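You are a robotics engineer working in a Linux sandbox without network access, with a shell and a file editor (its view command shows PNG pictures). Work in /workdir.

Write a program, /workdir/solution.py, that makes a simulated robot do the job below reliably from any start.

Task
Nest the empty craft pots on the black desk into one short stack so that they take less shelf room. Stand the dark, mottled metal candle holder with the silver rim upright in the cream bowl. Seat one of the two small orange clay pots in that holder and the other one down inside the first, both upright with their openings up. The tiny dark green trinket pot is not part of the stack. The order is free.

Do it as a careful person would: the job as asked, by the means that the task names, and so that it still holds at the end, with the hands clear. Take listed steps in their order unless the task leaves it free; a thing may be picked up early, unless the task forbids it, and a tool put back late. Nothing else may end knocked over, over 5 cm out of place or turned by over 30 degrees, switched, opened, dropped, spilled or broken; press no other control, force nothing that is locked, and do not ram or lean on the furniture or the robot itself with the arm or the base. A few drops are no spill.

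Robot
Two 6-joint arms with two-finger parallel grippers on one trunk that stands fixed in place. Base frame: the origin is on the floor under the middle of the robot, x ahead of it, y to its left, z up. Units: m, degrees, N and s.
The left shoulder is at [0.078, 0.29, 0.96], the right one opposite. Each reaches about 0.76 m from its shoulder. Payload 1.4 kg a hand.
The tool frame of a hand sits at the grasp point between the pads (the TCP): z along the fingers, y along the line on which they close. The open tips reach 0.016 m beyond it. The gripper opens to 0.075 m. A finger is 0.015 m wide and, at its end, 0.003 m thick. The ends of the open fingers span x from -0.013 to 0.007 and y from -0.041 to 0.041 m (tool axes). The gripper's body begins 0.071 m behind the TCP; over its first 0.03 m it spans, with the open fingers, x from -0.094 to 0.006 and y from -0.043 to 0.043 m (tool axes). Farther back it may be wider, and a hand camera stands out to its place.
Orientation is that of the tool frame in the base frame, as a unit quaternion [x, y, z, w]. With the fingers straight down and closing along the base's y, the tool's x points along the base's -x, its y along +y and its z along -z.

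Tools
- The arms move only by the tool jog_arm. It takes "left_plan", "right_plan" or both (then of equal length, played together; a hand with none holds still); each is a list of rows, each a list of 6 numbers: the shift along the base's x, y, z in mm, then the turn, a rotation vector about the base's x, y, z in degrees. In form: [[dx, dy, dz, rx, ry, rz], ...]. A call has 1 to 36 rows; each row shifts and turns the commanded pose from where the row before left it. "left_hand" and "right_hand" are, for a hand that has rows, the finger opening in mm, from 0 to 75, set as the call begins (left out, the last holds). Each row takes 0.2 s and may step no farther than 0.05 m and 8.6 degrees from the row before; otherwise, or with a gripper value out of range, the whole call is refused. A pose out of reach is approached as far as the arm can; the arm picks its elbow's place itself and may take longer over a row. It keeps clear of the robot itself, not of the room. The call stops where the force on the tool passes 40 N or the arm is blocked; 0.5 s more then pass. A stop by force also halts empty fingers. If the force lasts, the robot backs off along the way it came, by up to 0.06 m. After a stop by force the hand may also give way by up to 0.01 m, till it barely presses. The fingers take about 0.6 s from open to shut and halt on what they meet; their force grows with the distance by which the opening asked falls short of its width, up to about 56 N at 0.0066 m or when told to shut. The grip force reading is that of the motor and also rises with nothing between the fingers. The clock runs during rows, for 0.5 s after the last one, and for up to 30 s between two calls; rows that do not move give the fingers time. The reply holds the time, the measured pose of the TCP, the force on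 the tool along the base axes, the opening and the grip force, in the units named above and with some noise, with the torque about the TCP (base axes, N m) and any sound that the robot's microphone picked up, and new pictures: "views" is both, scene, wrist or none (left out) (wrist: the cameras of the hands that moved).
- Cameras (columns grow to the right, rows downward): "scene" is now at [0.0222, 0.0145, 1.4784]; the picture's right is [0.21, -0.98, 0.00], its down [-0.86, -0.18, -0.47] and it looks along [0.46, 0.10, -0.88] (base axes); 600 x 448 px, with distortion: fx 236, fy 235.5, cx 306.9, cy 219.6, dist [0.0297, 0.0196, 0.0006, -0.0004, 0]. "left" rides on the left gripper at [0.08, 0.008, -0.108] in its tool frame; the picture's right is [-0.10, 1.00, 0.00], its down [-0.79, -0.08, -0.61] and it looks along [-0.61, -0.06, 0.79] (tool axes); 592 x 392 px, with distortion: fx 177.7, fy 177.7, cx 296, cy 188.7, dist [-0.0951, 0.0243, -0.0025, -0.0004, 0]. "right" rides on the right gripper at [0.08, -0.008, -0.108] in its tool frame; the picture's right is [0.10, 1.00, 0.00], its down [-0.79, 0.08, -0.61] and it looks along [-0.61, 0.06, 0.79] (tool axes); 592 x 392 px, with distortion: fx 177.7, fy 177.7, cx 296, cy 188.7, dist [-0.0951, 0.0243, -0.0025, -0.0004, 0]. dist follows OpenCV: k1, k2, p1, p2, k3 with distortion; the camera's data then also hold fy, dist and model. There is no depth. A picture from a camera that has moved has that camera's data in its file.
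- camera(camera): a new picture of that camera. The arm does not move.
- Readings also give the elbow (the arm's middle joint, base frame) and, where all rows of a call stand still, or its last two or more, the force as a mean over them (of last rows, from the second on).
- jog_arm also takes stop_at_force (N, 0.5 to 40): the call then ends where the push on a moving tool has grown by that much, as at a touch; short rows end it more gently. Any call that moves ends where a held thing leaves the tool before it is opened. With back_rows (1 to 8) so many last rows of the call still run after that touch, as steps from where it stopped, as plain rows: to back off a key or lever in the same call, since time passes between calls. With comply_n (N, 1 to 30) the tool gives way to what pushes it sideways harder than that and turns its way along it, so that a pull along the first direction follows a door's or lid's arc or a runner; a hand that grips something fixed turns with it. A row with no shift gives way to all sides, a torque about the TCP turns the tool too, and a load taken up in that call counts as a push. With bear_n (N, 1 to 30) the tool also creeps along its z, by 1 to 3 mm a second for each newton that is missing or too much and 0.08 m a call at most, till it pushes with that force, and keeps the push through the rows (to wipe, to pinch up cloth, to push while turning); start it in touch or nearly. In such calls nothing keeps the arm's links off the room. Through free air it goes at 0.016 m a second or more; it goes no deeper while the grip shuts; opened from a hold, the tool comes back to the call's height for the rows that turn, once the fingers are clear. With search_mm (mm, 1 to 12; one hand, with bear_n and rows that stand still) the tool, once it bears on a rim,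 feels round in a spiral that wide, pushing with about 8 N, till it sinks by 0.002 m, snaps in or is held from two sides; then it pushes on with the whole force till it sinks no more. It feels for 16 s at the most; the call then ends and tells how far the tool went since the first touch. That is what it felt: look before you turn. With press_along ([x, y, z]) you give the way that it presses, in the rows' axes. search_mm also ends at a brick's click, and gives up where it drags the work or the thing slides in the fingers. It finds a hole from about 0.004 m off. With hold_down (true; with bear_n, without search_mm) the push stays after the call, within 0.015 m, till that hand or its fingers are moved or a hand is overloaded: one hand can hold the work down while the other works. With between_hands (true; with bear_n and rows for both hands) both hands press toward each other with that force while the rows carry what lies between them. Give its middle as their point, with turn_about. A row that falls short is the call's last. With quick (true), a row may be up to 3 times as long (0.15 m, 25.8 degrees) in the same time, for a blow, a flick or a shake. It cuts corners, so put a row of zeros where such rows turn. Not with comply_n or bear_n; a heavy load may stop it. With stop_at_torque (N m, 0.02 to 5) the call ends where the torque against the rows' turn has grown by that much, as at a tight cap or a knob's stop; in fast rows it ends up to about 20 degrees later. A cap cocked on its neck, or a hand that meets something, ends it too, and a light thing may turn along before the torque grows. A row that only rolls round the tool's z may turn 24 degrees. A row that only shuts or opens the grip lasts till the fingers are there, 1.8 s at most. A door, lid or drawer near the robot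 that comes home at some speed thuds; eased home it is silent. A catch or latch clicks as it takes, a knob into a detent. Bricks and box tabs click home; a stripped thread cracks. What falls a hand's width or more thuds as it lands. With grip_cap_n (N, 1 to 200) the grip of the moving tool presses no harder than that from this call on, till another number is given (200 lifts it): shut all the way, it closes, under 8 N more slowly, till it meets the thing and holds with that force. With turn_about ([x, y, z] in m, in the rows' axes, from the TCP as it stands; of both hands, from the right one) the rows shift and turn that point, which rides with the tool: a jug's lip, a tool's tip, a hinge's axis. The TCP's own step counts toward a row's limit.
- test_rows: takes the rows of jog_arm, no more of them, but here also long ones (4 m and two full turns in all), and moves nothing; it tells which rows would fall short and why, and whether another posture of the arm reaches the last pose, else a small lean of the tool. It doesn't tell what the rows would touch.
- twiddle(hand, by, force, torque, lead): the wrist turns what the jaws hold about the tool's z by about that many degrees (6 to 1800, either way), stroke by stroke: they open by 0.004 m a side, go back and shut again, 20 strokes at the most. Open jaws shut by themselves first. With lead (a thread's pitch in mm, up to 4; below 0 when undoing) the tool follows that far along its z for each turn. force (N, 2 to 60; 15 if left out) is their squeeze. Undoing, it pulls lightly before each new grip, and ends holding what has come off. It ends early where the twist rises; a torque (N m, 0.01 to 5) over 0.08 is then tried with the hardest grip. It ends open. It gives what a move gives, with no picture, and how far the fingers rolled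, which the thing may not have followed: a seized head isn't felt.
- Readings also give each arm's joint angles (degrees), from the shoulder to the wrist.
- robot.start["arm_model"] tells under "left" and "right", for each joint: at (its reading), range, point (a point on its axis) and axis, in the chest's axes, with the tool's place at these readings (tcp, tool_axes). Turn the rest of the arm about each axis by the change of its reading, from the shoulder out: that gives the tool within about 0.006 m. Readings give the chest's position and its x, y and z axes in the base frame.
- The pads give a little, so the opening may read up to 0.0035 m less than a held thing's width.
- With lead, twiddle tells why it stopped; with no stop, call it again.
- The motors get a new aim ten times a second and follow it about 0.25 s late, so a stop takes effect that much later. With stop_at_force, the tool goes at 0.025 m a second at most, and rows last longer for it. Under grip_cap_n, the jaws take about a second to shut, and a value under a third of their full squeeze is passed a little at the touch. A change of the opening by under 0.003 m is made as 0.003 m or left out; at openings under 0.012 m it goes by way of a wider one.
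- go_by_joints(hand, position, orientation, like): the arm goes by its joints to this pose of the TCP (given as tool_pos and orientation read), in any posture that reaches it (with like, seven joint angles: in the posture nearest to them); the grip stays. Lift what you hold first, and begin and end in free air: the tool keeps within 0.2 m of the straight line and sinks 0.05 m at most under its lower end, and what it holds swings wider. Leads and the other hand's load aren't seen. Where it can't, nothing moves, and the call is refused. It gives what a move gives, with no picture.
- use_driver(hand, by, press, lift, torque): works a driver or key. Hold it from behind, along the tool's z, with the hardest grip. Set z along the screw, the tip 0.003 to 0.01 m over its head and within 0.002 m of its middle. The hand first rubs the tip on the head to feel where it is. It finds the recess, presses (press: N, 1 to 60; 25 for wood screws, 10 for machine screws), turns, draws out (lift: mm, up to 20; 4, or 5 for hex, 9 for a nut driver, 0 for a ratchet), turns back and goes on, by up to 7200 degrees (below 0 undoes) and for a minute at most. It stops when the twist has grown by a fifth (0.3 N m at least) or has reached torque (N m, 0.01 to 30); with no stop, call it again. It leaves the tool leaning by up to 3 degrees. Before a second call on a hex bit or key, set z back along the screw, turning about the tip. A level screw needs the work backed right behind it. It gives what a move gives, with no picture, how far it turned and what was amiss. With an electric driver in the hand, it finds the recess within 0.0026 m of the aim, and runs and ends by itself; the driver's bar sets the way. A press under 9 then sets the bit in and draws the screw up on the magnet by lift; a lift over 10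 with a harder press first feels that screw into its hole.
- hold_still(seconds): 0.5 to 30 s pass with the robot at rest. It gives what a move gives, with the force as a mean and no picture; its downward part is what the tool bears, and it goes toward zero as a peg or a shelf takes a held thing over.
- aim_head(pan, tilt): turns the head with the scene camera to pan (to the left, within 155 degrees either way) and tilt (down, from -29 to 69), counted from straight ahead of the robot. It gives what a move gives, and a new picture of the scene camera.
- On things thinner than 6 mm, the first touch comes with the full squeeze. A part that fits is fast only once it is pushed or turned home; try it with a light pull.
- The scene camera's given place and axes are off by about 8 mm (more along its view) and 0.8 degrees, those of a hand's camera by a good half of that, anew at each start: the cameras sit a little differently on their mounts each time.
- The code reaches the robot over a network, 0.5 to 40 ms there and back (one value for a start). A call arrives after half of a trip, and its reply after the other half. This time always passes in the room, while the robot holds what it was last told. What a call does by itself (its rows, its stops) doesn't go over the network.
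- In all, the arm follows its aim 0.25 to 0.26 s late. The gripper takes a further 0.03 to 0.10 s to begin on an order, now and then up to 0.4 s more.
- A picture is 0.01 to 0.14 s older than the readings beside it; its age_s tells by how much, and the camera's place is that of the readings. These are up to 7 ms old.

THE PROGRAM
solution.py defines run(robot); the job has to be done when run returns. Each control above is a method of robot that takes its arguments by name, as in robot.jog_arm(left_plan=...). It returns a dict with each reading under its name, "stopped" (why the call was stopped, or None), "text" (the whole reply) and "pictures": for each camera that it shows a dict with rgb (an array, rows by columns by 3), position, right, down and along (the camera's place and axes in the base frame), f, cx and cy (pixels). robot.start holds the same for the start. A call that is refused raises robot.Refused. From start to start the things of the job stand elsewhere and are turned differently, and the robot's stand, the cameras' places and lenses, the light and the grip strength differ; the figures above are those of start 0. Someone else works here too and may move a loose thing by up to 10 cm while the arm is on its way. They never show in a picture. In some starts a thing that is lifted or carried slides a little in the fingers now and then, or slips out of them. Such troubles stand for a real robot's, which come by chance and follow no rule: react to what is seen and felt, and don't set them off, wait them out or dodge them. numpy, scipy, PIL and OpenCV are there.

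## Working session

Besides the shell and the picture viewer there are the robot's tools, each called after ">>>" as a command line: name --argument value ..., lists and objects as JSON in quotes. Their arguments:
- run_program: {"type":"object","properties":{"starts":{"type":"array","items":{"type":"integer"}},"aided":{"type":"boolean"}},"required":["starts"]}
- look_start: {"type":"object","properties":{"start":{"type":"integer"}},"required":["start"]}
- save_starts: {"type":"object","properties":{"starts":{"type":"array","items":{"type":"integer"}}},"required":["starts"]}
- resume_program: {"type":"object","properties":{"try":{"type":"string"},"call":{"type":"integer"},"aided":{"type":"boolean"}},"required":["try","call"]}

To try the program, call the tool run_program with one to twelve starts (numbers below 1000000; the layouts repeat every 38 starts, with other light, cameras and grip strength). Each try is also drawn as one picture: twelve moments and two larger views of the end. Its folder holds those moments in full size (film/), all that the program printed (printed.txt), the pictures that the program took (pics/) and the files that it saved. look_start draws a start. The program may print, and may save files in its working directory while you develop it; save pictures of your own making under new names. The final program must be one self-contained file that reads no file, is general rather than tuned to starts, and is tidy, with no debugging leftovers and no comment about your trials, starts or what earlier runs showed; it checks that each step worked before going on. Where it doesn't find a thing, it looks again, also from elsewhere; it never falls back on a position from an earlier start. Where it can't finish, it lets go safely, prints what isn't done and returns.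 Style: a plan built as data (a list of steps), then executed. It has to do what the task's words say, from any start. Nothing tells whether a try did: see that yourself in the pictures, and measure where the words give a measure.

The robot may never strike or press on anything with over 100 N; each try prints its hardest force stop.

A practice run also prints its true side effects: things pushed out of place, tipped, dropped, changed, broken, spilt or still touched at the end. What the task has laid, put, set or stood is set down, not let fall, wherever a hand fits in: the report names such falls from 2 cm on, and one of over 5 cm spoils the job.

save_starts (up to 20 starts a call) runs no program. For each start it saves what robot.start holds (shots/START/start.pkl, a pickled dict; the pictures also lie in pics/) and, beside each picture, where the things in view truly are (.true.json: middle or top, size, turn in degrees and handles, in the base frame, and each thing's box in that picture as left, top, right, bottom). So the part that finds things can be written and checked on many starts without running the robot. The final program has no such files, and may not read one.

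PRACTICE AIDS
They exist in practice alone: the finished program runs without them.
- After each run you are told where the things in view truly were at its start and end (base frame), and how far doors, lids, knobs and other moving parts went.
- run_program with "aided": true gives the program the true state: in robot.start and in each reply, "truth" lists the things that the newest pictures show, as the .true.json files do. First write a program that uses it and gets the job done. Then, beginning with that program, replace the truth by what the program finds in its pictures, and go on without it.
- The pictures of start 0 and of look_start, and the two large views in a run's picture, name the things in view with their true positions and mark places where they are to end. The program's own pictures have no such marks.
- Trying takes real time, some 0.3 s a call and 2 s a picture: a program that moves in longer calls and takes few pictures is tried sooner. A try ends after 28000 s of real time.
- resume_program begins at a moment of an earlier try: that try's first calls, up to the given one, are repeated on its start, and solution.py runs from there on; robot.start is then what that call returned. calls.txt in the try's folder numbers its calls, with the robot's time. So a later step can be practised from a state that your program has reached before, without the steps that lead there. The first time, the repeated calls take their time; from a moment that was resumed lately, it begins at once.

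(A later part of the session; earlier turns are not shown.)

```bash
cd /workdir && wc -l src/*.py && cat src/d_job.py
```

```text
  461 src/a_vision.py
  298 src/b_hand.py
  168 src/c_plan.py
  397 src/d_job.py
   25 src/x_probe.py
   41 src/y_mess.py
  118 src/z_debug.py
 1508 total


# ---------------------------------------------------------------------- job

HEAD_POSES = ((0, 52), (20, 45), (-20, 45), (0, 64))
FINGER_CHECKS = ((0.36, 0.27, -30, 42), (0.36, 0.27, -35, 8), (0.36, 0.33, 5, 55), (0.3, 0.42, 25, 20))
ROUNDS = 8


class Job:
    def __init__(self, robot):
        self.robot = robot
        self.hands = [Hand(robot, side) for side in ("left", "right")]
        self.bowl, self.holder = Thing("bowl", BOWL, None), Thing("holder", HOLDER, None)
        self.pots = [Thing("pot", POT, None), Thing("pot", POT, None)]
        self.things, self.spots, self.unprepared = [], None, list(self.hands)

    def undone(self):
        """What is still to be done, in words."""
        return [f"a {thing.name} is not seated upright in the {seat}"
                for thing, seat in ((self.holder, "bowl"), *((pot, "holder") for pot in self.pots))
                if not thing.on or thing.tilt > TOPPLED]

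    def topmost(self, thing):
        """What is on top of the stack that rises from this thing."""
        return next((self.topmost(t) for t in self.things if t.on is thing), thing)

    # -- mapping

    def park(self, hand):
        if hand.pos[2] < 0.87:
            hand.withdraw(UP, 0.885 - hand.pos[2], 0.012)
        pos = np.array([0.27, 0.47 * hand.sign, 1.02])
        if np.linalg.norm(pos - hand.pos) > 0.04:
            hand.go(pos, attitude(25 * hand.sign, 25), 0.035)

    def prepare(self, hand):
        """Learn where the hand's camera sits, against a background that shows the fingers well."""
        results = []
        for x, y, yaw, tilt in FINGER_CHECKS:
            hand.go(np.array([x, y * hand.sign, 1.0]), attitude(yaw * hand.sign, tilt), 0.035)
            results.append((hand.calibrate(), hand.mount))
            if results[-1][0] > 0.5:
                break
        hand.mount = max(results, key=lambda result: result[0])[1]
        self.park(hand)

    def survey(self, disturbed):
        """Find all that is on the desk, with the arms out of the way.  After a mishap, look closely too."""
        for pan, tilt in HEAD_POSES:
            view = View(self.robot.aim_head(pan=pan, tilt=tilt)["pictures"]["scene"])
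            if self.locate(view):
                if self.spots is None:
                    self.spots = self.desk_spots(view)
                untouched = not (disturbed or any(t.on for t in self.things))
                if untouched or self.confirm() or any(self.search(hand) and self.confirm() for hand in self.hands):
                    return
        raise Setback("not all things of the stack are to be seen")

    def locate(self, view):
        """Map the desk from the head's picture.  A bowl or pot that is not in sight is taken to be in the stack."""
        def likeliest(thing, faintest):
            def likelihood(found):
                moved = 1 if thing.pos is None else apart(found[0].pos, thing.pos)
                return found[1] + 0.15 * (moved < 0.14) + 0.15 * (moved < 0.03)

            best = max(scan(view, thing.shape)[:6], key=likelihood)
            return best[0].pos if likelihood(best) > faintest else None

        bowl, holder = likeliest(self.bowl, 0.87), likeliest(self.holder, 0.72)
        if holder is None:
            return False
        self.bowl.pos = holder if bowl is None else bowl
        self.holder.on = self.bowl if apart(holder, self.bowl.pos) < 0.05 else None
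        self.holder.pos, self.holder.axis = self.bowl.seat if self.holder.on else holder, UP
        for pot, base in zip(self.pots, [self.holder] + self.pots):
            pot.on, pot.pos, pot.axis = base, base.seat, UP
        self.find_pot(view, 0.62)
        self.find_pot(view, 0.62)
        stack = [self.bowl, self.holder] + self.pots
        self.things = stack + [replace(t, name="trinket") for t, score in scan(view, TRINKET, stack)[:3] if score > 0.8]
        return True

    def find_pot(self, view, faintest):
        """Whether the picture shows one more loose pot; it then replaces one that was thought to be in the holder."""
        view.cover(self.holder.points(np.vstack([ring(HOLDER.radius, h) for h in (0, 0.08)])))
        found, score = scan(view, POT, [self.holder] + self.pots)[0]
        missing = [pot for pot in self.pots if pot.on]
        if missing and score > faintest:
            missing[-1].on, missing[-1].pos, missing[-1].axis = None, found.pos, UP
        return bool(missing) and score > faintest

    def search(self, hand):
        """Look over the desk with a hand's camera for a pot that is hidden from the head."""
        hand.go(np.array([0.46, 0.22 * hand.sign, 1.02]), attitude(-25 * hand.sign, 25), 0.035, opening=0.02)
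        hand.look(self.things, None, 36)
        self.park(hand)
        return self.find_pot(hand.view, 0.4)

    def peer(self, thing, aside):
        """Bring the nearer hand's camera over a thing, turned aside by some degrees."""
        hand = min(self.hands, key=lambda h: apart(thing.pos, h.base))
        self.park(without(self.hands, hand)[0])
        yaw = hand.bearing(thing.pos) + aside
        poses = [(np.r_[thing.middle[:2], DESK + 0.14] - back * heading(yaw), attitude(yaw, tilt))
                 for back, tilt in grid((0.03, 0.06, 0.09, 0.13, 0.17), (15, 25, 35, 45))]
        hand.go(*next((pose for pose in poses if hand.room(*pose)[0] > 0.02), poses[-1]), 0.035, opening=0.02)
        return hand

    def examine(self, thing):
        """Find from two sides how a thing stands or lies."""
        views = []
        for aside in (-25, 25):
            hand = self.peer(thing, aside)
            hand.look(without(self.things, thing), None, 36)
            views.append(hand.view)
        fit = tumble(views, thing, without(self.things, thing))
        if fit.quality > 0.55:
            thing.move(fit.thing, self.things)
        return fit.quality > 0.55

    def confirm(self):
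        """Whether a close look shows the holder, the pot on top in it and the loose pots where the map has them."""
        holder, top = self.holder, self.topmost(self.holder)
        hand = self.peer(holder, 0)
        hand.look(self.things, holder, 36)
        seen = hand.look(self.things, holder, 16)
        found = ((holder in seen or self.examine(holder))
                 and (top is holder or top in seen or holder.tilt > TOPPLED)
                 and all(self.examine(pot) for pot in self.pots if not pot.on))
        for hand in self.hands:
            self.park(hand)
        return found

    def desk_spots(self, view):
        """Places with bare desk all round: there the picture is as grey as it is beside the things."""
        soft = cv2.GaussianBlur(view.rgb, (0, 0), 1.5)
        warmth = (soft[..., 0] - soft[..., 2]) / (soft[..., 0] + soft[..., 2] + 10)
        beside = np.vstack([t.pos + ring(t.shape.radius + 0.04, 0) for t in [self.bowl, self.holder] + self.pots])
        grey = np.median(view.sample(warmth, view.pixels(beside)))
        spots = grid(np.arange(0.38, 0.72, 0.02), np.arange(-0.34, 0.35, 0.02), [DESK])
        disc = np.vstack([ring(r, 0) for r in (0.02, 0.04, 0.055, 0.07)])
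        return spots[(view.sample(warmth, view.pixels(spots[:, None] + disc)) < grey + 0.05).mean(1) > 0.98]

    # -- planning

    def handy(self, thing, count, hands):
        """Free spots for a thing, well apart, that lie nearest to these hands."""
        chosen = []
        for spot_ in sorted(self.spots, key=lambda s: max(apart(s, hand.base) for hand in hands)):
            if len(chosen) < count and clearance(spot_, thing, self.things) > 0.04:
                chosen += [spot_] * all(apart(spot_, other) > 0.05 for other in chosen)
        return chosen

    def rightings(self, thing):
        """Lists of steps that stand a toppled thing up, at once or after laying it down anew."""
        spots = [s for hands in (self.hands, self.hands[:1], self.hands[1:]) for s in self.handy(thing, 2, hands)]
        yield from ([Step(thing, spot=s)] for s in spots)
        if not any(t.on is thing for t in self.things):
            for spot_ in spots:
                for yaw in range(0, 360, 45):
                    yield [Step(thing, spot=spot_, axis=leaning(yaw, thing.shape.lying)), Step(thing, spot=spot_)]

    def stackings(self):
        """Lists of steps that finish the stack.  The pots go into the holder while it stands
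        on the desk, because the bowl may be too far away to reach down into it there."""
        bowl, holder = self.bowl, self.holder
        loose = [pot for pot in self.pots if not pot.on]
        nearest = min(self.hands, key=lambda hand: apart(bowl.pos, hand.base))
        nearer = bowl.pos - 0.03 * heading(nearest.bearing(bowl.pos))
        clearings = [[(pot, s)] for pot in loose for hand in self.hands for s in self.handy(pot, 2, [hand])]
        stagings = [[(holder, s)] for s in self.handy(holder, 8, self.hands)]
        fetchings = [[(bowl, nearer)]] * int(clearance(nearer, bowl, self.things) > -0.05)
        for clearing, fetching, staging, backward in product([[]] + clearings, [[]] + fetchings, [[]] + stagings, (1, -1)):
            order = loose[::backward]
            yield ([Step(thing, spot=s) for thing, s in clearing + staging]
                   + [Step(pot, base) for pot, base in zip(order, [self.topmost(holder)] + order)]
                   + [Step(thing, spot=s) for thing, s in fetching]
                   + [Step(holder, bowl)] * bool(staging or not holder.on))

    def plan(self):
        """The cheapest list of steps from the present state."""
        toppled = [t for t in [self.holder] + self.pots if t.tilt > TOPPLED and (t is self.holder or not t.on)]
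        best, lowest = None, np.inf
        for steps in self.rightings(toppled[0]) if toppled else self.stackings():
            cost = rehearse(steps, self.hands, self.things, lowest)
            if cost < lowest:
                best, lowest = steps, cost
        if best is None:
            raise Setback("no arm can get at everything")
        return best

    # -- doing

    def see(self, hand, thing, span):
        """Look at a thing, and more widely if it is not found at once."""
        for width in (span, span + 16):
            seen = hand.look(self.things, thing, width)
            if hand.load and not hand.holds:
                raise Setback(f"the {hand.load.name} has slipped out of the fingers")
            if not thing or thing in seen or thing.root in seen:
                return seen
        raise Setback(f"the {thing.root.name} is not where it was")

    def aim(self, step):
        """Choose the way and the turn for a step anew, now that the thing's place is better known."""
        if rehearse([step], [step.hand], self.things) == np.inf:
            raise Setback(f"the {step.thing.name} cannot be reached")
        return step.way, stance(step.hand, step.way.take, step.thing, obstacles(self.things, step.thing),
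                                HOVER, step.way.turns)[1]

    def take(self, step):
        hand, thing = step.hand, step.thing

        def pose(lift, aside=0.0, back=0.0):
            pos, rot = way.take.pose(thing, yaw)
            way_in = (thing.axis - UP) * min(max(lift, 0), 0.025) * way.pinches
            return pos + UP * lift + way_in + aside * rot[:, 1] - back * rot[:, 2] * [1, 1, 0], rot

        def off():
            return (pose(0)[0] - hand.pos) @ hand.rot

        way, yaw = self.aim(step)
        hand.go(*pose(HOVER, back=0.05), 0.035, opening=way.take.opening)
        self.see(hand, thing, 36)
        way, yaw = self.aim(step)
        if np.linalg.norm(rotvec(pose(0)[1] @ hand.rot.T)) > 0.25 or abs(hand.opening - way.take.opening) > 0.002:
            hand.go(*pose(HOVER), 0.025, opening=way.take.opening)
            self.see(hand, thing, 24)
        round_pots = 0.005 * np.sign(way.take.pos[1]) * any(t.on is thing for t in self.things)
        for _ in range(3):
            hand.reach(*pose(0.05, round_pots), 0.002, 0.015)
            self.see(hand, thing, 14)
            if round_pots:
                hand.reach(*pose(0.028, round_pots), 0.002, 0.01, 2)
            hand.reach(*pose(0.025), 0.0015, 0.01)
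            hand.reach(*pose(0), 0.0015, 0.01, 2)
            self.see(hand, thing, 12)
            if np.linalg.norm(off()) < 0.008:
                break
            hand.withdraw(thing.axis if way.pinches else UP, 0.03)
        else:
            raise Setback(f"the fingers do not get round the {thing.name}")
        hand.reach(*pose(0), 0.002, 0.01, 2)
        slack = off() * [1, 0, 1]
        if way.sink:
            hand.set_fingers(0.4 * way.take.opening)
            hand.go(*pose(-way.sink), 0.006, opening=0.012)
        hand.jog([STILL] * 7, opening=0, grip_cap_n=40 if thing.shape is POT else 200)
        if not (0.0008 < hand.opening < 0.014 if way.pinches else 0.03 < hand.opening < 0.06):
            hand.set_fingers(way.take.opening)
            hand.withdraw(thing.axis if way.pinches else UP, 0.03)
            raise Setback(f"the fingers did not shut on the {thing.name}")
        thing.on, hand.load, hand.planned = None, thing, way.hold
        hand.held = replace(thing, pos=slack - way.hold.pos @ way.hold.rot, axis=UP @ way.hold.rot)
        hand.carry(self.things)

    def approach(self, step):
        """The cost, the turn and the lean with which the load is best brought to its goal."""
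        hand, shape = step.hand, step.thing.shape
        goal, around = step.goal(step.base), obstacles(self.things, step.thing, step.base)
        options = []
        for lean in (0, 3, 6, 9, 12):
            cost, yaw = stance(hand, hand.grip.leaned(lean, shape), goal, around, 0.06,
                               STRAIGHT if shape is BOWL else ALL_ROUND)
            options.append((cost + lean / 3, yaw, lean))
        return min(options, key=lambda option: option[0])

    def set_down(self, step):
        hand, thing, base = step.hand, step.thing, step.base

        def goal():
            return step.goal(base)

        def settle():
            _, turn_, lean_ = self.approach(step)
            if turn_ is None:
                raise Setback(f"the place for the {thing.name} cannot be reached")
            return turn_, lean_

        def pose(lift):
            pos, rot = hand.grip.leaned(lean, thing.shape).pose(goal(), yaw)
            room_for_finger = 0.002 * unit((goal().pos - pos) * [1, 1, 0]) * (base is self.holder)
            return pos + UP * lift + room_for_finger, rot

        over = max(t.body[:, 2].max() for t in obstacles(self.things, thing)) + 0.02
        hand.withdraw(UP, max(over - thing.body[:, 2].min(), 0.01), 0.012)
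        self.see(hand, None, 20)
        yaw, lean = settle()
        level = goal().body[:, 2].min()
        hand.go(*pose(over - level), 0.02)
        self.see(hand, base, 28)
        yaw, lean = settle()
        if base and base.root.top[2] - level > 0.04:
            hand.reach(*pose(base.root.top[2] - level + 0.008), 0.003, 0.012)
        for allowed in (0.007, 0.009, 0.012):
            hand.reach(*pose(0.034), 0.002, 0.012)
            self.see(hand, base, 12)
            hand.reach(*pose(0.027), 0.0012 if base else 0.003, 0.01)
            hand.reach(*pose(0.012), 0.0015 if base else 0.004, 0.006, 2)
            hand.go(*pose(-0.002), 0.006)
            for extra in np.arange(0.005, 0.012 if base else 0.021, 0.003):
                height = hand.pos[2]
                hand.go(*pose(-extra), 0.006)
                if height - hand.pos[2] < 0.0008:
                    break
            hand.go(*pose(0), 0.006)
            self.see(hand, base, 8)
            if thing.middle[2] - goal().middle[2] < (allowed if base else 0.012):
                break
            hand.withdraw(UP, 0.015)
        else:
            raise Setback(f"the {thing.name} does not go down")
        hand.set_fingers(hand.opening + 0.01)
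        hand.load, thing.on = None, base
        thing.move(replace(goal(), pos=goal().pos + (thing.middle - goal().middle) * [1, 1, 0]), self.things)
        if thing.tilt > TOPPLED and hand.opening < 0.03:
            hand.withdraw(thing.axis, 0.03)
        hand.withdraw(UP, 0.075)

    def check(self, step):
        """See that the thing, and the pot on top of it, sit where they should."""
        seen = self.see(step.hand, step.thing, 14)
        for thing in (step.thing, self.topmost(step.thing)):
            if thing not in seen:
                raise Setback(f"the {thing.name} is not seen in its place")

    def execute(self, steps):
        for step, following in zip(steps, steps[1:] + [None]):
            self.take(step)
            self.set_down(step)
            self.check(step)
            if not following or following.hand is not step.hand:
                self.park(step.hand)

    def put_away(self, hand):
        """Put the load on the desk, as far as may be from all else, which may have been moved."""
        load = hand.load

        def cost(step):
            crowded = 30 * max(0.12 - clearance(step.spot, load, self.things), 0)
            return self.approach(step)[0] + apart(step.spot, load.pos) + crowded + angle(step.axis, UP)

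        axes = [UP] + [leaning(yaw, load.shape.lying) for yaw in range(0, 360, 45)] * int(load.tilt > 45)
        spots = self.handy(load, 40, [hand])
        self.set_down(min((Step(load, spot=s, axis=axis, hand=hand) for s in spots for axis in axes), key=cost))

    def recover(self):
        """Get both hands empty and out of the way."""
        for hand in self.hands:
            if hand.load:
                hand.jog([STILL] * 5)
                hand.carry(self.things)
            if hand.holds:
                self.put_away(hand)
            hand.load = None
            if hand.opening < 0.011:
                hand.set_fingers(0.014)
            self.park(hand)

    def let_go(self):
        """Lower what is still held until it rests, open the fingers and draw the arms back."""
        with suppress(Setback):
            self.recover()
        for hand in self.hands:
            if hand.holds:
                hand.carry(self.things)
                with suppress(Setback):
                    hand.go(hand.pos - UP * (hand.load.body[:, 2].min() - DESK), hand.rot, 0.006, stop_at_force=20)
            with suppress(Setback):
                hand.set_fingers(hand.opening + 0.01)
                self.park(hand)

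    def work(self, disturbed):
        while self.unprepared:
            self.prepare(self.unprepared[0])
            self.unprepared.pop(0)
        self.recover()
        self.survey(disturbed)
        for _ in range(4):
            self.execute(self.plan())
            if not self.undone():
                return
        raise Setback("the things do not stay upright")


def run(robot):
    job = Job(robot)
    for round_ in range(ROUNDS):
        try:
            job.work(disturbed=round_ > 0)
            print("Done: both pots are nested in the holder, and the holder stands in the bowl.")
            return
        except (Setback, robot.Refused, ValueError) as setback:
            print("Setback:", setback)
    job.let_go()
    print("Not done:", "; ".join(job.undone()) or "the stack could not be seen to be in order")
```

```bash
cd /workdir && cat src/a_vision.py
```

```text
"""Nest two clay pots in the candle holder and stand the holder in the bowl.

The head camera maps the desk.  The hands' cameras then fit the things'
outlines, which gives both where a thing is and how far the hand truly is from
its reading.  The job is a list of steps; each one is checked by eye, and the
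list is made anew from a fresh map whenever a step fails.
"""
from contextlib import suppress
from dataclasses import dataclass, field, replace
from functools import lru_cache
from itertools import product

import cv2
import numpy as np
from scipy.spatial.transform import Rotation

DESK = 0.74
UP = np.array([0.0, 0.0, 1.0])
TOPPLED = 12


# ---------------------------------------------------------------- geometry

def unit(v):
    return v / max(np.linalg.norm(v), 1e-9)


def turn(rotvec):
    return Rotation.from_rotvec(rotvec).as_matrix()


def rotvec(matrix):
    return Rotation.from_matrix(matrix).as_rotvec()


def swing(a, b):
    """The shortest turn, as a rotation vector, that takes direction a to b."""
    normal = np.cross(a, b)
    size = np.linalg.norm(normal)
    return np.arctan2(size, a @ b) * (normal / size if size > 1e-9 else np.array([1.0, 0, 0]))


def angle(a, b):
    return np.degrees(np.linalg.norm(swing(a, b)))


def heading(degrees):
    return np.array([np.cos(np.radians(degrees)), np.sin(np.radians(degrees)), 0.0])


def apart(a, b):
    return np.hypot(a[0] - b[0], a[1] - b[1])


def without(things, thing):
    return [t for t in things if t is not thing]


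def grid(*axes):
    return np.stack(np.meshgrid(*axes, indexing="ij"), -1).reshape(-1, len(axes))


def ring(radius, height, count=36):
    t = np.linspace(0, 2 * np.pi, count, endpoint=False)
    return np.c_[radius * np.cos(t), radius * np.sin(t), np.full(count, height)]


def leaning(yaw, tilt):
    """The direction that leans by tilt from straight up toward heading yaw."""
    return np.sin(np.radians(tilt)) * heading(yaw) + np.cos(np.radians(tilt)) * UP


def attitude(yaw, tilt, roll=0.0):
    """Tool axes with the fingers leaning from straight down toward heading yaw."""
    return Rotation.from_euler("ZYZ", [yaw, 180 - tilt, roll], degrees=True).as_matrix()


# ------------------------------------------------------------------ things

@dataclass(frozen=True)
class Shape:
    """A round thing.  Its outline is given by rings (radius, height over the foot).
    What is seated in it has its foot at seat, give or take play (height, lean).
    On its side it leans by lying."""
    radius: float
    height: float
    foot: float
    cue: str
    solids: tuple
    mouth: tuple = None
    seat: float = 0.0
    play: tuple = None
    lying: float = 90.0


POT = Shape(0.027, 0.047, 0.017, "red", (((0.0267, 0.046), (0.0265, 0.036)), ((0.0233, 0.036), (0.017, 0.0))),
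            (0.0263, 0.0463), 0.026, (0.002, 3), 80.0)
HOLDER = Shape(0.042, 0.062, 0.042, "dark", (((0.0417, 0.0616), (0.0415, 0.0)),), (0.0386, 0.062), 0.0035, (0.0005, 1))
BOWL = Shape(0.064, 0.043, 0.046, "light", (), (0.0642, 0.042), 0.009, (0.0015, 5))
TRINKET = Shape(0.026, 0.052, 0.026, "dark",
                (((0.014, 0.0), (0.024, 0.012), (0.026, 0.022), (0.019, 0.035), (0.006, 0.046)),))


@dataclass(eq=False)
class Thing:
    """pos is the middle of its foot; on is what it is seated in."""
    name: str
    shape: Shape
    pos: np.ndarray
    axis: np.ndarray = field(default_factory=UP.copy)
    on: "Thing" = None

    def points(self, local):
        return np.asarray(local) @ turn(swing(UP, self.axis)).T + self.pos

    def at(self, height):
        return self.pos + height * self.axis

    @property
    def middle(self):
        return self.at(self.shape.height / 2)

    @property
    def top(self):
        return self.at(self.shape.height)

    @property
    def seat(self):
        return self.at(self.shape.seat)

    @property
    def tilt(self):
        return angle(self.axis, UP)

    @property
    def body(self):
        """Points whose hull is the thing's outside."""
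        shape = self.shape
        return self.points(np.vstack([ring(*r) for r in sum(shape.solids, ()) or ((shape.foot, 0), shape.mouth)]))

    @property
    def root(self):
        return self.on.root if self.on else self

    def rides(self, other):
        return self.on is not None and (self.on is other or self.on.rides(other))

    def rested(self, place, axis=UP, floor=DESK):
        """A copy that rests on the floor with this axis and with its middle over place."""
        thing = replace(self, pos=np.r_[place[:2], 0] - axis * self.shape.height / 2, axis=axis, on=None)
        return replace(thing, pos=thing.pos + UP * (floor - thing.body[:, 2].min()))

    def follow(self, before, after):
        """Move as if fixed to a thing that went from one pose to another."""
        rotation = turn(swing(before.axis, after.axis))
        self.pos, self.axis = after.pos + rotation @ (self.pos - before.pos), rotation @ self.axis

    def move(self, to, things):
        """Take on another pose, together with all that is seated in it."""
        before = replace(self)
        for thing in things:
            if thing is self or thing.rides(self):
                thing.follow(before, to)

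    def cylindrical(self, points):
        """Each point's height along the axis, and how far outside the wall it lies."""
        shape, offsets = self.shape, points - self.pos
        height = offsets @ self.axis
        wall = shape.foot + (shape.radius - shape.foot) * np.clip(1.3 * height / shape.height, 0, 1)
        return height, np.linalg.norm(offsets - height[..., None] * self.axis, axis=-1) - wall

    def distance(self, points):
        """How near the nearest of the points comes to this thing.  Only the bowl has room for a hand inside."""
        height, outside = self.cylindrical(points)
        if self.shape is BOWL:
            outside = np.minimum(np.abs(outside) - 0.002, np.maximum(outside, height - self.shape.seat))
        return np.max([outside, height - self.shape.height, -height], 0).min()

    def hides(self, points, eye):
        """Which of the points this thing's wall or floor hides from the eye."""
        rays = points[:, None] + np.linspace(0.004, 1, 120)[:, None] * (eye - points)[:, None]
        height, outside = self.cylindrical(rays)
        level = (height > 0) & (height < self.shape.height + 0.002)
        from_outside = (level & (outside >= 0)).any(1) | (height[:, 0] < 0)
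        return (level & (outside < 0)).any(1) & from_outside


# ------------------------------------------------------------------ vision

@dataclass
class Outline:
    """Points in a thing's frame, their outward normals in the picture, and the share of the whole that they are."""
    cue: str
    points: np.ndarray
    normals: np.ndarray
    share: float


class View:
    """A picture, its camera, and the cues in which the things stand out."""

    def __init__(self, picture):
        self.rgb = np.asarray(picture["rgb"], np.float32)
        self.pos = np.array(picture["position"], float)
        axes = np.array([picture["right"], picture["down"], picture["along"]], float).T
        self.rot = Rotation.from_matrix(axes).as_matrix()
        self.lens = np.array([[picture["f"], 0, picture["cx"]],
                              [0, picture.get("fy", picture["f"]), picture["cy"]], [0, 0, 1]], float)
        self.dist = np.array(picture.get("dist", np.zeros(5)), float)
        soft = cv2.GaussianBlur(self.rgb, (0, 0), 0.7)
        light = np.sqrt(soft.mean(2) + 10) / 4.5
        redness = (soft[..., 0] - soft[..., 1]) / (soft[..., 0] + soft[..., 1] + 20)
        glow = np.sqrt(np.maximum(soft[..., 0] - 0.8 * soft[..., 1], 0) + 5) / 4.5
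        self.cues = {"light": light, "dark": -light, "red": 3 * np.clip(redness, 0.03, 0.3), "glow": glow}
        self.free = np.zeros(light.shape, np.float32)
        self.free[4:-4, 4:-4] = 1

    def pixels(self, points):
        local = (np.asarray(points) - self.pos) @ self.rot
        depth = np.maximum(local[..., 2], 0.25 * np.linalg.norm(local, axis=-1))
        x, y = local[..., 0] / depth, local[..., 1] / depth
        k1, k2, p1, p2, k3 = self.dist
        r = x * x + y * y
        gain = 1 + r * (k1 + r * (k2 + r * k3))
        bent = np.stack([x * gain + 2 * p1 * x * y + p2 * (r + 2 * x * x),
                         y * gain + p1 * (r + 2 * y * y) + 2 * p2 * x * y], -1)
        return bent * self.lens.diagonal()[:2] + self.lens[:2, 2]

    def ray(self, pixel):
        flat = cv2.undistortPointsIter(np.array([[pixel]], float), self.lens, self.dist, None, None, (3, 40, 1e-6))
        return unit(self.rot @ np.append(flat.ravel(), 1))

    def on_level(self, pixel, z):
        ray = self.ray(pixel)
        return self.pos + ray * (z - self.pos[2]) / min(ray[2], -0.05)

    @staticmethod
    def sample(image, pixels):
        pixels = np.atleast_2d(pixels).astype(np.float32)
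        flat = pixels.reshape(len(pixels), -1, 2)
        values = cv2.remap(image, flat[..., 0], flat[..., 1], cv2.INTER_LINEAR)
        return values.reshape(pixels.shape[:-1] + image.shape[2:])

    def cover(self, points):
        """Leave out of all fits what lies behind these points' hull."""
        cv2.fillConvexPoly(self.free, cv2.convexHull(self.pixels(points).astype(np.int32)), 0)

    def hull(self, thing, rings):
        local = np.vstack([ring(*r) for r in rings])
        pixels = self.pixels(thing.points(local)).astype(np.float32)
        order = cv2.convexHull(pixels, returnPoints=False).ravel()
        return local[order], pixels[order]

    def features(self, thing, others):
        """The cue, the solids and the mouth by which a thing shows from here.  Of a pot down in the holder
        only the lip is lit.  From above, the holder's wall mirrors the bowl; from the side, it has no mouth."""
        shape = thing.shape
        steep = unit(self.pos - thing.top) @ thing.axis
        if shape is POT:
            sunk = any(o.shape is HOLDER and np.linalg.norm(o.at(0.052) - thing.top) < 0.02 for o in others)
            return ("glow", (), shape.mouth) if sunk else (shape.cue, shape.solids, None)
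        if shape is HOLDER:
            mirrors = steep > 0.6 and any(o.shape is BOWL and apart(o.pos, thing.pos) < 0.08 for o in others)
            return shape.cue, () if mirrors else shape.solids, shape.mouth if steep > 0.12 else None
        return shape.cue, shape.solids, shape.mouth

    def outline(self, thing, others=(), count=48):
        """The part of a thing's outline that nothing hides."""
        cue, solids, mouth = self.features(thing, others)
        loops = [self.hull(thing, rings) for rings in solids + (((mouth,),) if mouth else ())]
        polygons = [pixels for _, pixels in loops[:len(solids)]]
        alike = [self.hull(o, rings)[1] for o in others if o.shape is thing.shape for rings in solids]
        points, normals, total = [], [], 0
        for index, (local, pixels) in enumerate(loops):
            number = count * 3 // 2 if index == len(solids) else count * 2 // 3 if mouth else count
            steps = np.roll(pixels, -1, 0) - pixels
            lengths = np.linalg.norm(steps, axis=1) + 1e-9
            ends = np.cumsum(lengths)
            along = (np.arange(number) + 0.5) / number * ends[-1]
            side = np.searchsorted(ends, along)
            part = (1 - (ends[side] - along) / lengths[side])[:, None]
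            spots = local[side] + part * (np.roll(local, -1, 0) - local)[side]
            seen = (pixels[side] + part * steps[side]).tolist()

            def clear_of(polygon, margin):
                return np.array([cv2.pointPolygonTest(polygon, p, True) < -margin for p in seen])

            keep = np.ones(number, bool)
            if index < len(solids):
                for polygon in polygons[:index] + polygons[index + 1:]:
                    keep &= clear_of(polygon, 0.7)
                if mouth:
                    keep &= spots[:, 2] < mouth[1] - 0.004
            total += keep.sum()
            for polygon in alike:
                keep &= clear_of(polygon, 2.0)
            points.append(spots[keep])
            normals.append((steps[side][:, ::-1] * [1, -1] / lengths[side, None])[keep])
        points, normals = np.vstack(points), np.vstack(normals)
        if len(points):
            world = thing.points(points)
            keep = self.sample(self.free, self.pixels(world)) > 0.99
            for other in others:
                keep &= ~other.hides(world, self.pos)
            points, normals = points[keep], normals[keep]
        return Outline(cue, points, normals, len(points) / max(total, 1))

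    def edges(self, cue, pixels, normals, reach):
        """The nearest strong edge along each normal, and how clear it is (0 to 1)."""
        offsets = np.arange(-reach - 1, reach + 1.01, 0.5)
        values = self.sample(self.cues[cue], pixels[:, None] + offsets[:, None] * normals[:, None])
        falls, offsets = values[:, :-4] - values[:, 4:], offsets[2:-2]
        best = np.argmax(falls * np.exp(-0.5 * (offsets / reach) ** 2), 1)
        inner = np.clip(best, 1, len(offsets) - 2)
        a, b, c = (falls[np.arange(len(pixels)), inner + k] for k in (-1, 0, 1))
        shift = offsets[inner] + 0.5 * np.clip(0.5 * (a - c) / np.minimum(a - 2 * b + c, -1e-6), -1, 1)
        return pixels + shift[:, None] * normals, np.clip(b / 0.18, 0, 1) * (best == inner)

    def contrast(self, outline, pixels):
        """For each placing of an outline (a row of pixels), how well its cue falls off across it."""
        inner, outer = (self.sample(self.cues[outline.cue], pixels + k * outline.normals) for k in (-1.4, 1.4))
        return (np.tanh((inner - outer) / 0.15) * self.sample(self.free, pixels)).mean(-1)


@dataclass
class Match:
    """A thing's outline and the picture's edges that go with it."""
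    outline: Outline
    edges: np.ndarray
    weights: np.ndarray

    @classmethod
    def of(cls, view, thing, others, reach):
        outline = view.outline(thing, others)
        if len(outline.points) < 8:
            return None
        pixels = view.pixels(thing.points(outline.points))
        return cls(outline, *view.edges(outline.cue, pixels, outline.normals, reach))

    def misses(self, view, world):
        return ((view.pixels(world) - self.edges) * self.outline.normals).sum(1)

    def quality(self, view, thing):
        return float(np.mean(self.weights * (np.abs(self.misses(view, thing.points(self.outline.points))) < 1.2)))

    def slopes(self, view, thing):
        world = thing.points(self.outline.points)
        misses = self.misses(view, world)
        slopes = np.array([self.misses(view, world + 1e-5 * e) - misses for e in np.eye(3)]).T / 1e-5
        return world, misses, slopes


@dataclass
class Fit:
    thing: Thing
    match: Match = None
    quality: float = 0.0

    @property
    def share(self):
        return self.match.outline.share if self.match else 0.0


def nudged(thing, step):
    """A thing shifted, and turned about its middle."""
    axis = turn(step[3:]) @ thing.axis
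    return replace(thing, pos=thing.middle + step[:3] - axis * thing.shape.height / 2, axis=axis)


def leeway(shift, lean):
    """The six ways in which a pose may be off, as columns of shift and turn."""
    return np.diag(np.r_[np.broadcast_to(shift, 3), np.radians(np.broadcast_to(lean, 3))])


def snap(view, guess, others, modes, reaches=(3, 2, 2)):
    """Fit a thing to the edges near its guessed outline, within the leeway given by modes."""
    thing, amounts = guess, np.zeros(6)
    for reach in reaches:
        match = Match.of(view, thing, others, reach)
        if match is None:
            return Fit(thing)
        for _ in range(2):
            world, misses, slopes = match.slopes(view, thing)
            jacobian = np.c_[slopes, np.cross(world - thing.middle, slopes)] @ modes
            weighted = jacobian.T * (match.weights / (1 + (misses / (0.35 * reach)) ** 2))
            amounts -= np.linalg.solve(weighted @ jacobian + np.eye(6), weighted @ misses + amounts)
            thing = nudged(guess, modes @ amounts)
    return Fit(thing, match, match.quality(view, thing))


def contrasts(view, guess, others, steps):
    """The contrast of a thing's outline after each of these shifts and turns."""
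    outline = view.outline(guess, others, 28)
    if len(outline.points) < 6:
        return np.zeros(len(steps))
    arms = guess.points(outline.points) - guess.middle
    placings = arms @ turn(-steps[:, 3:]) + guess.middle + steps[:, None, :3]
    return view.contrast(outline, view.pixels(placings))


def sweep(view, guess, others, reach):
    """The best place for a thing on its level, within reach of the guess, and the contrast there."""
    steps = grid(*[np.linspace(-reach, reach, 21)] * 2, *[[0]] * 4)
    scores = contrasts(view, guess, others, steps)
    return nudged(guess, steps[scores.argmax()]), scores.max()


def spot(view, guess, others, span):
    """Look for a thing within span pixels of its guessed place, nearer or farther too."""
    sight = guess.middle - view.pos
    across = unit(np.cross(sight, view.rot[:, 1]))
    axes = np.array([across, unit(np.cross(sight, across))]) * np.linalg.norm(sight) / view.lens[0, 0]
    tries = grid(*[np.arange(-span, span + 1, 1.8)] * 2, np.linspace(-1, 1, 5) * min(0.18, 0.04 + span / 200))
    steps = np.c_[tries @ np.vstack([axes, sight]), np.zeros_like(tries)]
    scores = contrasts(view, guess, others, steps) - 0.08 * (tries[:, :2] ** 2).sum(1) / span ** 2
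    best = Fit(guess)
    for _ in range(3):
        index = scores.argmax()
        around = [nudged(o, steps[index]) if o.rides(guess) else o for o in others]
        fit = snap(view, nudged(guess, steps[index]), around, leeway(0.02, 4), (5, 3, 2, 2))
        best = max(best, fit, key=lambda f: f.quality)
        if best.quality > 0.75:
            break
        scores[np.linalg.norm(tries - tries[index], axis=1) < 5] = -1
    return best


def fit_seated(view, thing, others):
    """Fit a seated thing where it was last seen or, if that is clearly better, anywhere in its seat."""
    base = thing.on
    height, lean = base.shape.play
    anywhere, _ = sweep(view, replace(thing, pos=base.seat, axis=base.axis), others, 0.012)
    near, far = (snap(view, guess, others, leeway((0.002, 0.002, height), lean)) for guess in (thing, anywhere))
    return far if far.quality > near.quality + 0.08 else near


def tumble(views, thing, others):
    """The resting pose that fits all the pictures best: upright, leaning, on its side or upside down."""
    floor = max([DESK] + [o.seat[2] for o in others if o.shape is BOWL and apart(o.pos, thing.middle) < 0.05])
    best = Fit(thing)
    for tilt, step in ((0, 360), (thing.shape.lying, 20), (180, 360), (35, 45)):
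        for yaw in range(0, 360, step):
            guess = thing.rested(thing.middle, leaning(yaw, tilt), floor)
            fits = [spot(view, guess, others, 30) for view in views]
            quality = np.mean([fit.quality for fit in fits]) + 0.1 * (tilt == 0) - 0.1 * (tilt == 35)
            if quality > best.quality:
                axis = sum(fit.thing.axis for fit in fits)
                axis = leaning(np.degrees(np.arctan2(axis[1], axis[0])), angle(axis, UP) if tilt == 35 else tilt)
                place = views[-1].on_level(views[-1].pixels(fits[-1].thing.middle), guess.middle[2])
                best = Fit(thing.rested(place, axis, floor), quality=quality)
    return best


def scan(view, shape, others=()):
    """The likeliest places of such a thing on the desk, with their contrast, best first."""
    tiles = grid(np.arange(0.3, 0.95, 0.1), np.arange(-0.55, 0.6, 0.1), [DESK])
    found = []
    for thing, score in sorted((sweep(view, Thing("", shape, tile), (), 0.05) for tile in tiles), key=lambda f: -f[1]):
        if all(apart(thing.pos, o.pos) > 0.8 * (shape.radius + o.shape.radius) for o in [*others, *(f[0] for f in found)]):
            found.append((thing, score))
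    return found
```

```bash
cd /workdir && cat src/b_hand.py
```

```text
# -------------------------------------------------------------------- hands

TIP = 0.016
FINGER_Z = (-0.060, -0.026, -0.018, -0.010, -0.002, 0.006, 0.014)
FINGER_THICK = (0.027, 0.0134, 0.0099, 0.0071, 0.0058, 0.0043, 0.0029)
HAND_DOUBT = np.r_[0.012, 0.012, 0.006, np.radians([3, 3, 3])]
LOAD_LEEWAY = leeway((0.004, 0.002, 0.004), (5, 6, 8))
LOAD_SLIDES = grid(range(-2, 3), [0], range(-2, 4), range(-2, 3), range(-3, 4), range(-3, 4))
STILL = [0.0] * 6


class Setback(Exception):
    """A step did not go as planned."""


def finger(sign, opening, margin=0.0):
    """Corners of one finger, a wedge that flares away from the camera (tool frame)."""
    corners = []
    for z, thick, back in ((TIP + margin, 0.003, 0.009), (-0.010, 0.007, 0.022), (-0.066, 0.029, 0.088)):
        corners += [[x, sign * (opening / 2 + y), z] for x in (0.007, -back) for y in (-margin, thick + margin)]
    return np.array(corners)


def wrist_angles(rot):
    """Tilt ahead, tilt aside and roll of a tool, in the axes of an arm that faces along x (radians)."""
    return Rotation.from_matrix(attitude(0, 0).T @ rot).as_euler("YXZ") * [-1, 1, 1]


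class Hand:
    """One arm.  Its poses are true ones in the map: the reading plus the error seen by its camera."""

    def __init__(self, robot, side):
        self.robot, self.side = robot, side
        self.sign = 1 if side == "left" else -1
        self.reply = robot.start
        points = np.array(robot.start["arm_model"][side]["point"]) + robot.start["chest position"]
        self.base = np.r_[points[0][:2], points[1][2]]
        self.shift, self.twist, self.mount = np.zeros(3), np.eye(3), np.zeros(3)
        self.doubt = np.diag(HAND_DOUBT ** 2)
        self.goal = self.seen_from = self.reading()
        self.load = self.held = self.planned = self.view = None

    def reading(self):
        return (np.array(self.reply[f"{self.side}_tool_pos"], float),
                Rotation.from_quat(self.reply[f"{self.side}_orientation"]).as_matrix())

    @property
    def pos(self):
        return self.reading()[0] + self.shift

    @property
    def rot(self):
        return self.reading()[1] @ self.twist

    @property
    def opening(self):
        return self.reply[f"{self.side}_opening"]

    def bearing(self, point):
        return np.degrees(np.arctan2(point[1] - self.base[1], point[0] - self.base[0]))

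    def room(self, pos, rot):
        """How far each of these poses lies within the arm's reach; the joints' angles count 4 mm a degree."""
        pos, rot = np.reshape(pos - self.shift, (-1, 3)), np.reshape(rot @ self.twist.T, (-1, 3, 3))
        wrist = pos - rot @ [0.0446, 0, 0.1663] - self.base
        radius = np.hypot(*wrist[:, :2].T)
        facing = turn(np.outer(np.arctan2(wrist[:, 1], wrist[:, 0]), UP))
        tilt, aside, roll = wrist_angles(facing.transpose(0, 2, 1) @ rot).T
        ahead, above = radius - 0.074 * np.sin(tilt) - 0.020, wrist[:, 2] + 0.074 * np.cos(tilt)
        upper, lower, stretch = 0.264, 0.2522, np.hypot(ahead, above)
        bend = np.arccos(np.clip((stretch ** 2 - upper ** 2 - lower ** 2) / (2 * upper * lower), -1, 1))
        rise = np.arctan2(above, ahead) + np.arctan2(lower * np.sin(bend), upper + lower * np.cos(bend))
        joints = np.abs(np.degrees([rise - bend - tilt, aside, roll]).T + [76.2, 0, 0])
        return np.c_[upper + lower - stretch, stretch - 0.16, ahead - 0.05, 0.004 * ([86, 68, 115] - joints)].min(1)

    # -- moving

    def jog(self, rows, **options):
        if "opening" in options:
            options[f"{self.side}_hand"] = float(np.clip(options.pop("opening") * 1000, 0, 75))
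        try:
            self.reply = self.robot.jog_arm(**{f"{self.side}_plan": rows}, **options)
            trouble = self.reply["stopped"]
        except self.robot.Refused as refusal:
            trouble = f"the {self.side} arm refuses: {refusal}"
        if trouble or "out of reach" in self.reply["text"]:
            self.goal = self.reading()
        if trouble:
            raise Setback(trouble)

    def go(self, pos, rot, pace=0.025, **options):
        """Swing round the shoulder to a pose, by at most pace metres a row."""
        ends = (self.goal, (pos - self.shift, rot @ self.twist.T))
        first, last = (np.r_[apart(p, self.base), p[2], np.radians(self.bearing(p)),
                             wrist_angles(turn(-UP * np.radians(self.bearing(p))) @ r)] for p, r in ends)
        change = np.abs(last - first)
        way = np.linalg.norm(change[:3] * [1, 1, max(first[0], last[0])])
        count = int(max(way, 0.24 * change[2:].sum()) / pace) + 1
        shares = np.linspace(0, 1, count + 1)
        if count > 3:
            shares = np.r_[0, 0.3, np.arange(1, count), count - 0.3, count] / count
        poses = []
        for radius, z, bearing, tilt, aside, roll in first + np.outer(shares, last - first):
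            poses.append((np.r_[(self.base + radius * heading(np.degrees(bearing)))[:2], z],
                          Rotation.from_euler("ZY", [bearing, np.pi - tilt]).as_matrix()
                          @ Rotation.from_euler("XZ", [aside, roll]).as_matrix()))
        rows = [self.row(a, b) for a, b in zip(poses, poses[1:])] + [STILL]
        self.goal = ends[1]
        for start in range(0, len(rows), 36):
            self.jog(rows[start:start + 36], **options)

    @staticmethod
    def row(a, b):
        return np.r_[(b[0] - a[0]) * 1000, np.degrees(rotvec(b[1] @ a[1].T))].tolist()

    def reach(self, pos, rot, within, pace=0.025, tries=6):
        """Go to a pose, then make up for friction and sag until it is met within so much."""
        self.go(pos, rot, pace)
        for _ in range(tries):
            miss = max(np.linalg.norm(pos - self.pos), 0.04 * np.linalg.norm(rotvec(rot @ self.rot.T)))
            if miss < within:
                break
            self.goal = pos - self.shift, rot @ self.twist.T
            row = np.array(self.row(self.reading(), self.goal))
            self.jog([(row * min(0.9, 0.012 / miss, 3 / max(np.linalg.norm(row[3:]), 0.1))).tolist(), STILL])

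    def withdraw(self, way, length, pace=0.008):
        """Go off in a straight line, from the height at which the hand has come to rest."""
        pos, rot = self.goal
        self.reach(np.r_[pos[:2] + self.shift[:2], self.pos[2]] + length * way, rot @ self.twist, 0.008, pace, 3)

    def set_fingers(self, opening, **options):
        self.jog([STILL] * 4, opening=opening, **options)

    # -- seeing

    def picture(self):
        """A fresh picture, with the camera's place given in the tool frame."""
        self.jog([STILL], views="wrist")
        view = View(self.reply["pictures"][self.side])
        pos, rot = self.reading()
        view.pos, view.rot = (view.pos - pos) @ rot + self.mount, rot.T @ view.rot
        return view

    def calibrate(self):
        """Find where the camera sits from the fingers' outer edges, open and nearly shut."""
        z = np.linspace(0.013, -0.026, 16)
        shots = []
        for opening in (0.015, 0.075):
            self.set_fingers(opening)
            view = self.picture()
            view.pos -= self.mount
            for sign in (1, -1):
                y = self.opening / 2 + np.interp(z, FINGER_Z, FINGER_THICK)
                points = np.c_[np.full(len(z), 0.006), sign * y, z]
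                steps = np.gradient(view.pixels(points), axis=0)
                normals = sign * steps[:, ::-1] * [1, -1] / np.linalg.norm(steps, axis=1)[:, None]
                tip = [[0.006, sign * (self.opening / 2 + 0.002), TIP]] * 3
                shots.append((view, np.vstack([points, tip]), np.vstack([normals, [[0, -1]] * 3])))
        best = np.zeros(3)
        for step, count in ((0.001, 11), (0.00025, 6)):
            offsets = best + step * grid(*[np.arange(-count, count + 1)] * 3)
            falls = []
            for view, points, normals in shots:
                pixels = view.pixels(points - offsets[:, None])
                inner, outer = (view.sample(view.cues["dark"], pixels + k * normals) for k in (-0.9, 0.9))
                falls.append(np.tanh((inner - outer) / 0.5).mean(1))
            index = np.argmax(np.mean(falls, 0) - 150 * (offsets ** 2).sum(1))
            best = offsets[index]
        self.mount = best
        return min(fall[index] for fall in falls)

    def look(self, things, target=None, span=24):
        """Fit the things in sight, the load and the hand's own error; gives each one's quality."""
        view = self.view = self.picture()
        for sign in (1, -1):
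            corners = finger(sign, self.opening, 0.002)
            view.cover(corners[:8])
            view.cover(corners[4:])
        view.cover(grid([0.008, -0.094], [-0.045, 0.045], [-0.060, -0.10]))
        eye = view.pos, view.rot

        def follow():
            view.pos, view.rot = self.pos + self.rot @ eye[0], self.rot @ eye[1]
            self.carry(things)

        follow()
        wanted = target and target.root
        matches = {}
        for thing in things:
            central = unit(thing.middle - view.pos) @ view.rot[:, 2] > 0.62
            bystander = central and not thing.on and thing.shape is not TRINKET
            if (thing is wanted or bystander) and thing is not self.load:
                fit = spot(view, thing, without(things, thing), span)
                if (fit.quality > 0.5 and fit.share > 0.2) if thing is wanted else (fit.quality > 0.72 and fit.share > 0.6):
                    matches[thing] = fit.match
        seen = self.adjust(view, follow, things, matches, wanted)
        if self.load:
            seen[self.load] = self.check_load(view, things)
        for thing in sorted(things, key=lambda t: t.pos[2]):
            covered = any(t.on is thing and t.shape is thing.shape for t in things)
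            if thing.on and thing.root is wanted and not covered:
                fit = fit_seated(view, thing, without(things, thing))
                if fit.quality > 0.55 and fit.share > 0.3:
                    thing.move(fit.thing, things)
                    seen[thing] = fit.quality
                    if thing.on.shape is POT:
                        thing.on.pos = np.r_[thing.pos[:2], thing.on.pos[2]]
        return seen

    def adjust(self, view, follow, things, matches, wanted):
        """Least squares over the hand's error and the places of the matched things on the desk."""
        pos, rot = self.reading()
        travel = np.linalg.norm(pos - self.seen_from[0]) + 0.3 * np.linalg.norm(rotvec(rot @ self.seen_from[1].T))
        doubt = self.doubt + np.diag((HAND_DOUBT * min(0.8, 0.1 + 2.5 * travel)) ** 2)
        shift, twist = self.shift, self.twist
        guesses = {t: replace(t) for t in matches}
        while True:
            self.shift, self.twist = shift, twist
            for thing, guess in guesses.items():
                thing.move(guess, things)
            follow()
            if not matches:
                return {}
            size = 6 + 2 * len(matches)
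            prior = np.diag(np.r_[np.zeros(6), np.repeat([0.015 if t is wanted else 0.005 for t in matches], 2) ** -2.0])
            prior[:6, :6] = np.linalg.inv(doubt)
            for round_, tolerance in enumerate((50, 20, 3, 1.5, 1, 1, 1)):
                normal = prior.copy()
                pull = prior @ np.concatenate([self.shift - shift, rotvec(self.twist @ twist.T)]
                                              + [(t.pos - guesses[t].pos)[:2] for t in matches])
                for k, thing in enumerate(matches, 3):
                    if round_ in (3, 5):
                        matches[thing] = Match.of(view, thing, without(things, thing), 2) or matches[thing]
                    world, misses, slopes = matches[thing].slopes(view, thing)
                    jacobian = np.zeros((len(misses), size))
                    jacobian[:, :6] = -np.c_[slopes, np.cross(world - self.pos, slopes) @ rot]
                    jacobian[:, 2 * k:2 * k + 2] = slopes[:, :2]
                    weighted = jacobian.T * (0.4 * matches[thing].weights / (1 + (misses / tolerance) ** 2))
                    normal += weighted @ jacobian
                    pull += weighted @ misses
                step = -np.linalg.solve(normal, pull)
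                self.shift, self.twist = self.shift + step[:3], turn(step[3:6]) @ self.twist
                for k, thing in enumerate(matches, 3):
                    thing.move(replace(thing, pos=thing.pos + np.r_[step[2 * k:2 * k + 2], 0]), things)
                follow()
            quality = {t: match.quality(view, t) for t, match in matches.items()}
            flaws = {t: 0.45 - quality[t] if t is wanted
                     else max(0.65 - quality[t], 20 * (apart(t.pos, guesses[t].pos) - 0.012)) for t in matches}
            worst = max(flaws, key=flaws.get)
            if flaws[worst] <= 0:
                self.doubt = np.linalg.inv(normal)[:6, :6]
                self.seen_from = pos, rot
                return quality
            del matches[worst]

    # -- carrying

    def hold(self, thing):
        """Note how a thing sits in the fingers."""
        self.load = thing
        self.held = replace(thing, pos=(thing.pos - self.pos) @ self.rot, axis=thing.axis @ self.rot)

    @property
    def holds(self):
        return self.load is not None and self.opening > 0.0008

    @property
    def grip(self):
        """The planned grip as it has turned out."""
        rot = turn(swing(self.planned.rot @ self.held.axis, UP)) @ self.planned.rot
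        return replace(self.planned, pos=-rot @ self.held.pos, rot=rot)

    def carry(self, things):
        if self.load:
            self.load.move(replace(self.held, pos=self.pos + self.rot @ self.held.pos, axis=self.rot @ self.held.axis),
                           things)

    def check_load(self, view, things):
        """Follow the load as it slides between the pads or turns about them; gives the quality of its fit."""
        load, others = self.load, without(things, self.load)
        match = Match.of(view, load, others, 2)
        if match is None:
            return 0.0
        arm = load.middle - self.pos - 0.006 * self.rot[:, 2]
        modes = np.block([[self.rot, np.cross(self.rot.T, arm).T], [np.zeros((3, 3)), self.rot]]) @ LOAD_LEEWAY
        slides = LOAD_SLIDES @ modes.T
        slid = nudged(load, slides[contrasts(view, load, others, slides).argmax()])
        near, far = snap(view, load, others, modes / 2), snap(view, slid, others, modes / 2)
        best = Fit(replace(load), match, match.quality(view, load))
        for fit, gain in ((near, 0.05), (far, 0.15)):
            if fit.quality > max(best.quality + gain, 0.55) and fit.share > 0.35:
                best = fit
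        load.move(best.thing, things)
        self.hold(load)
        return best.quality
```

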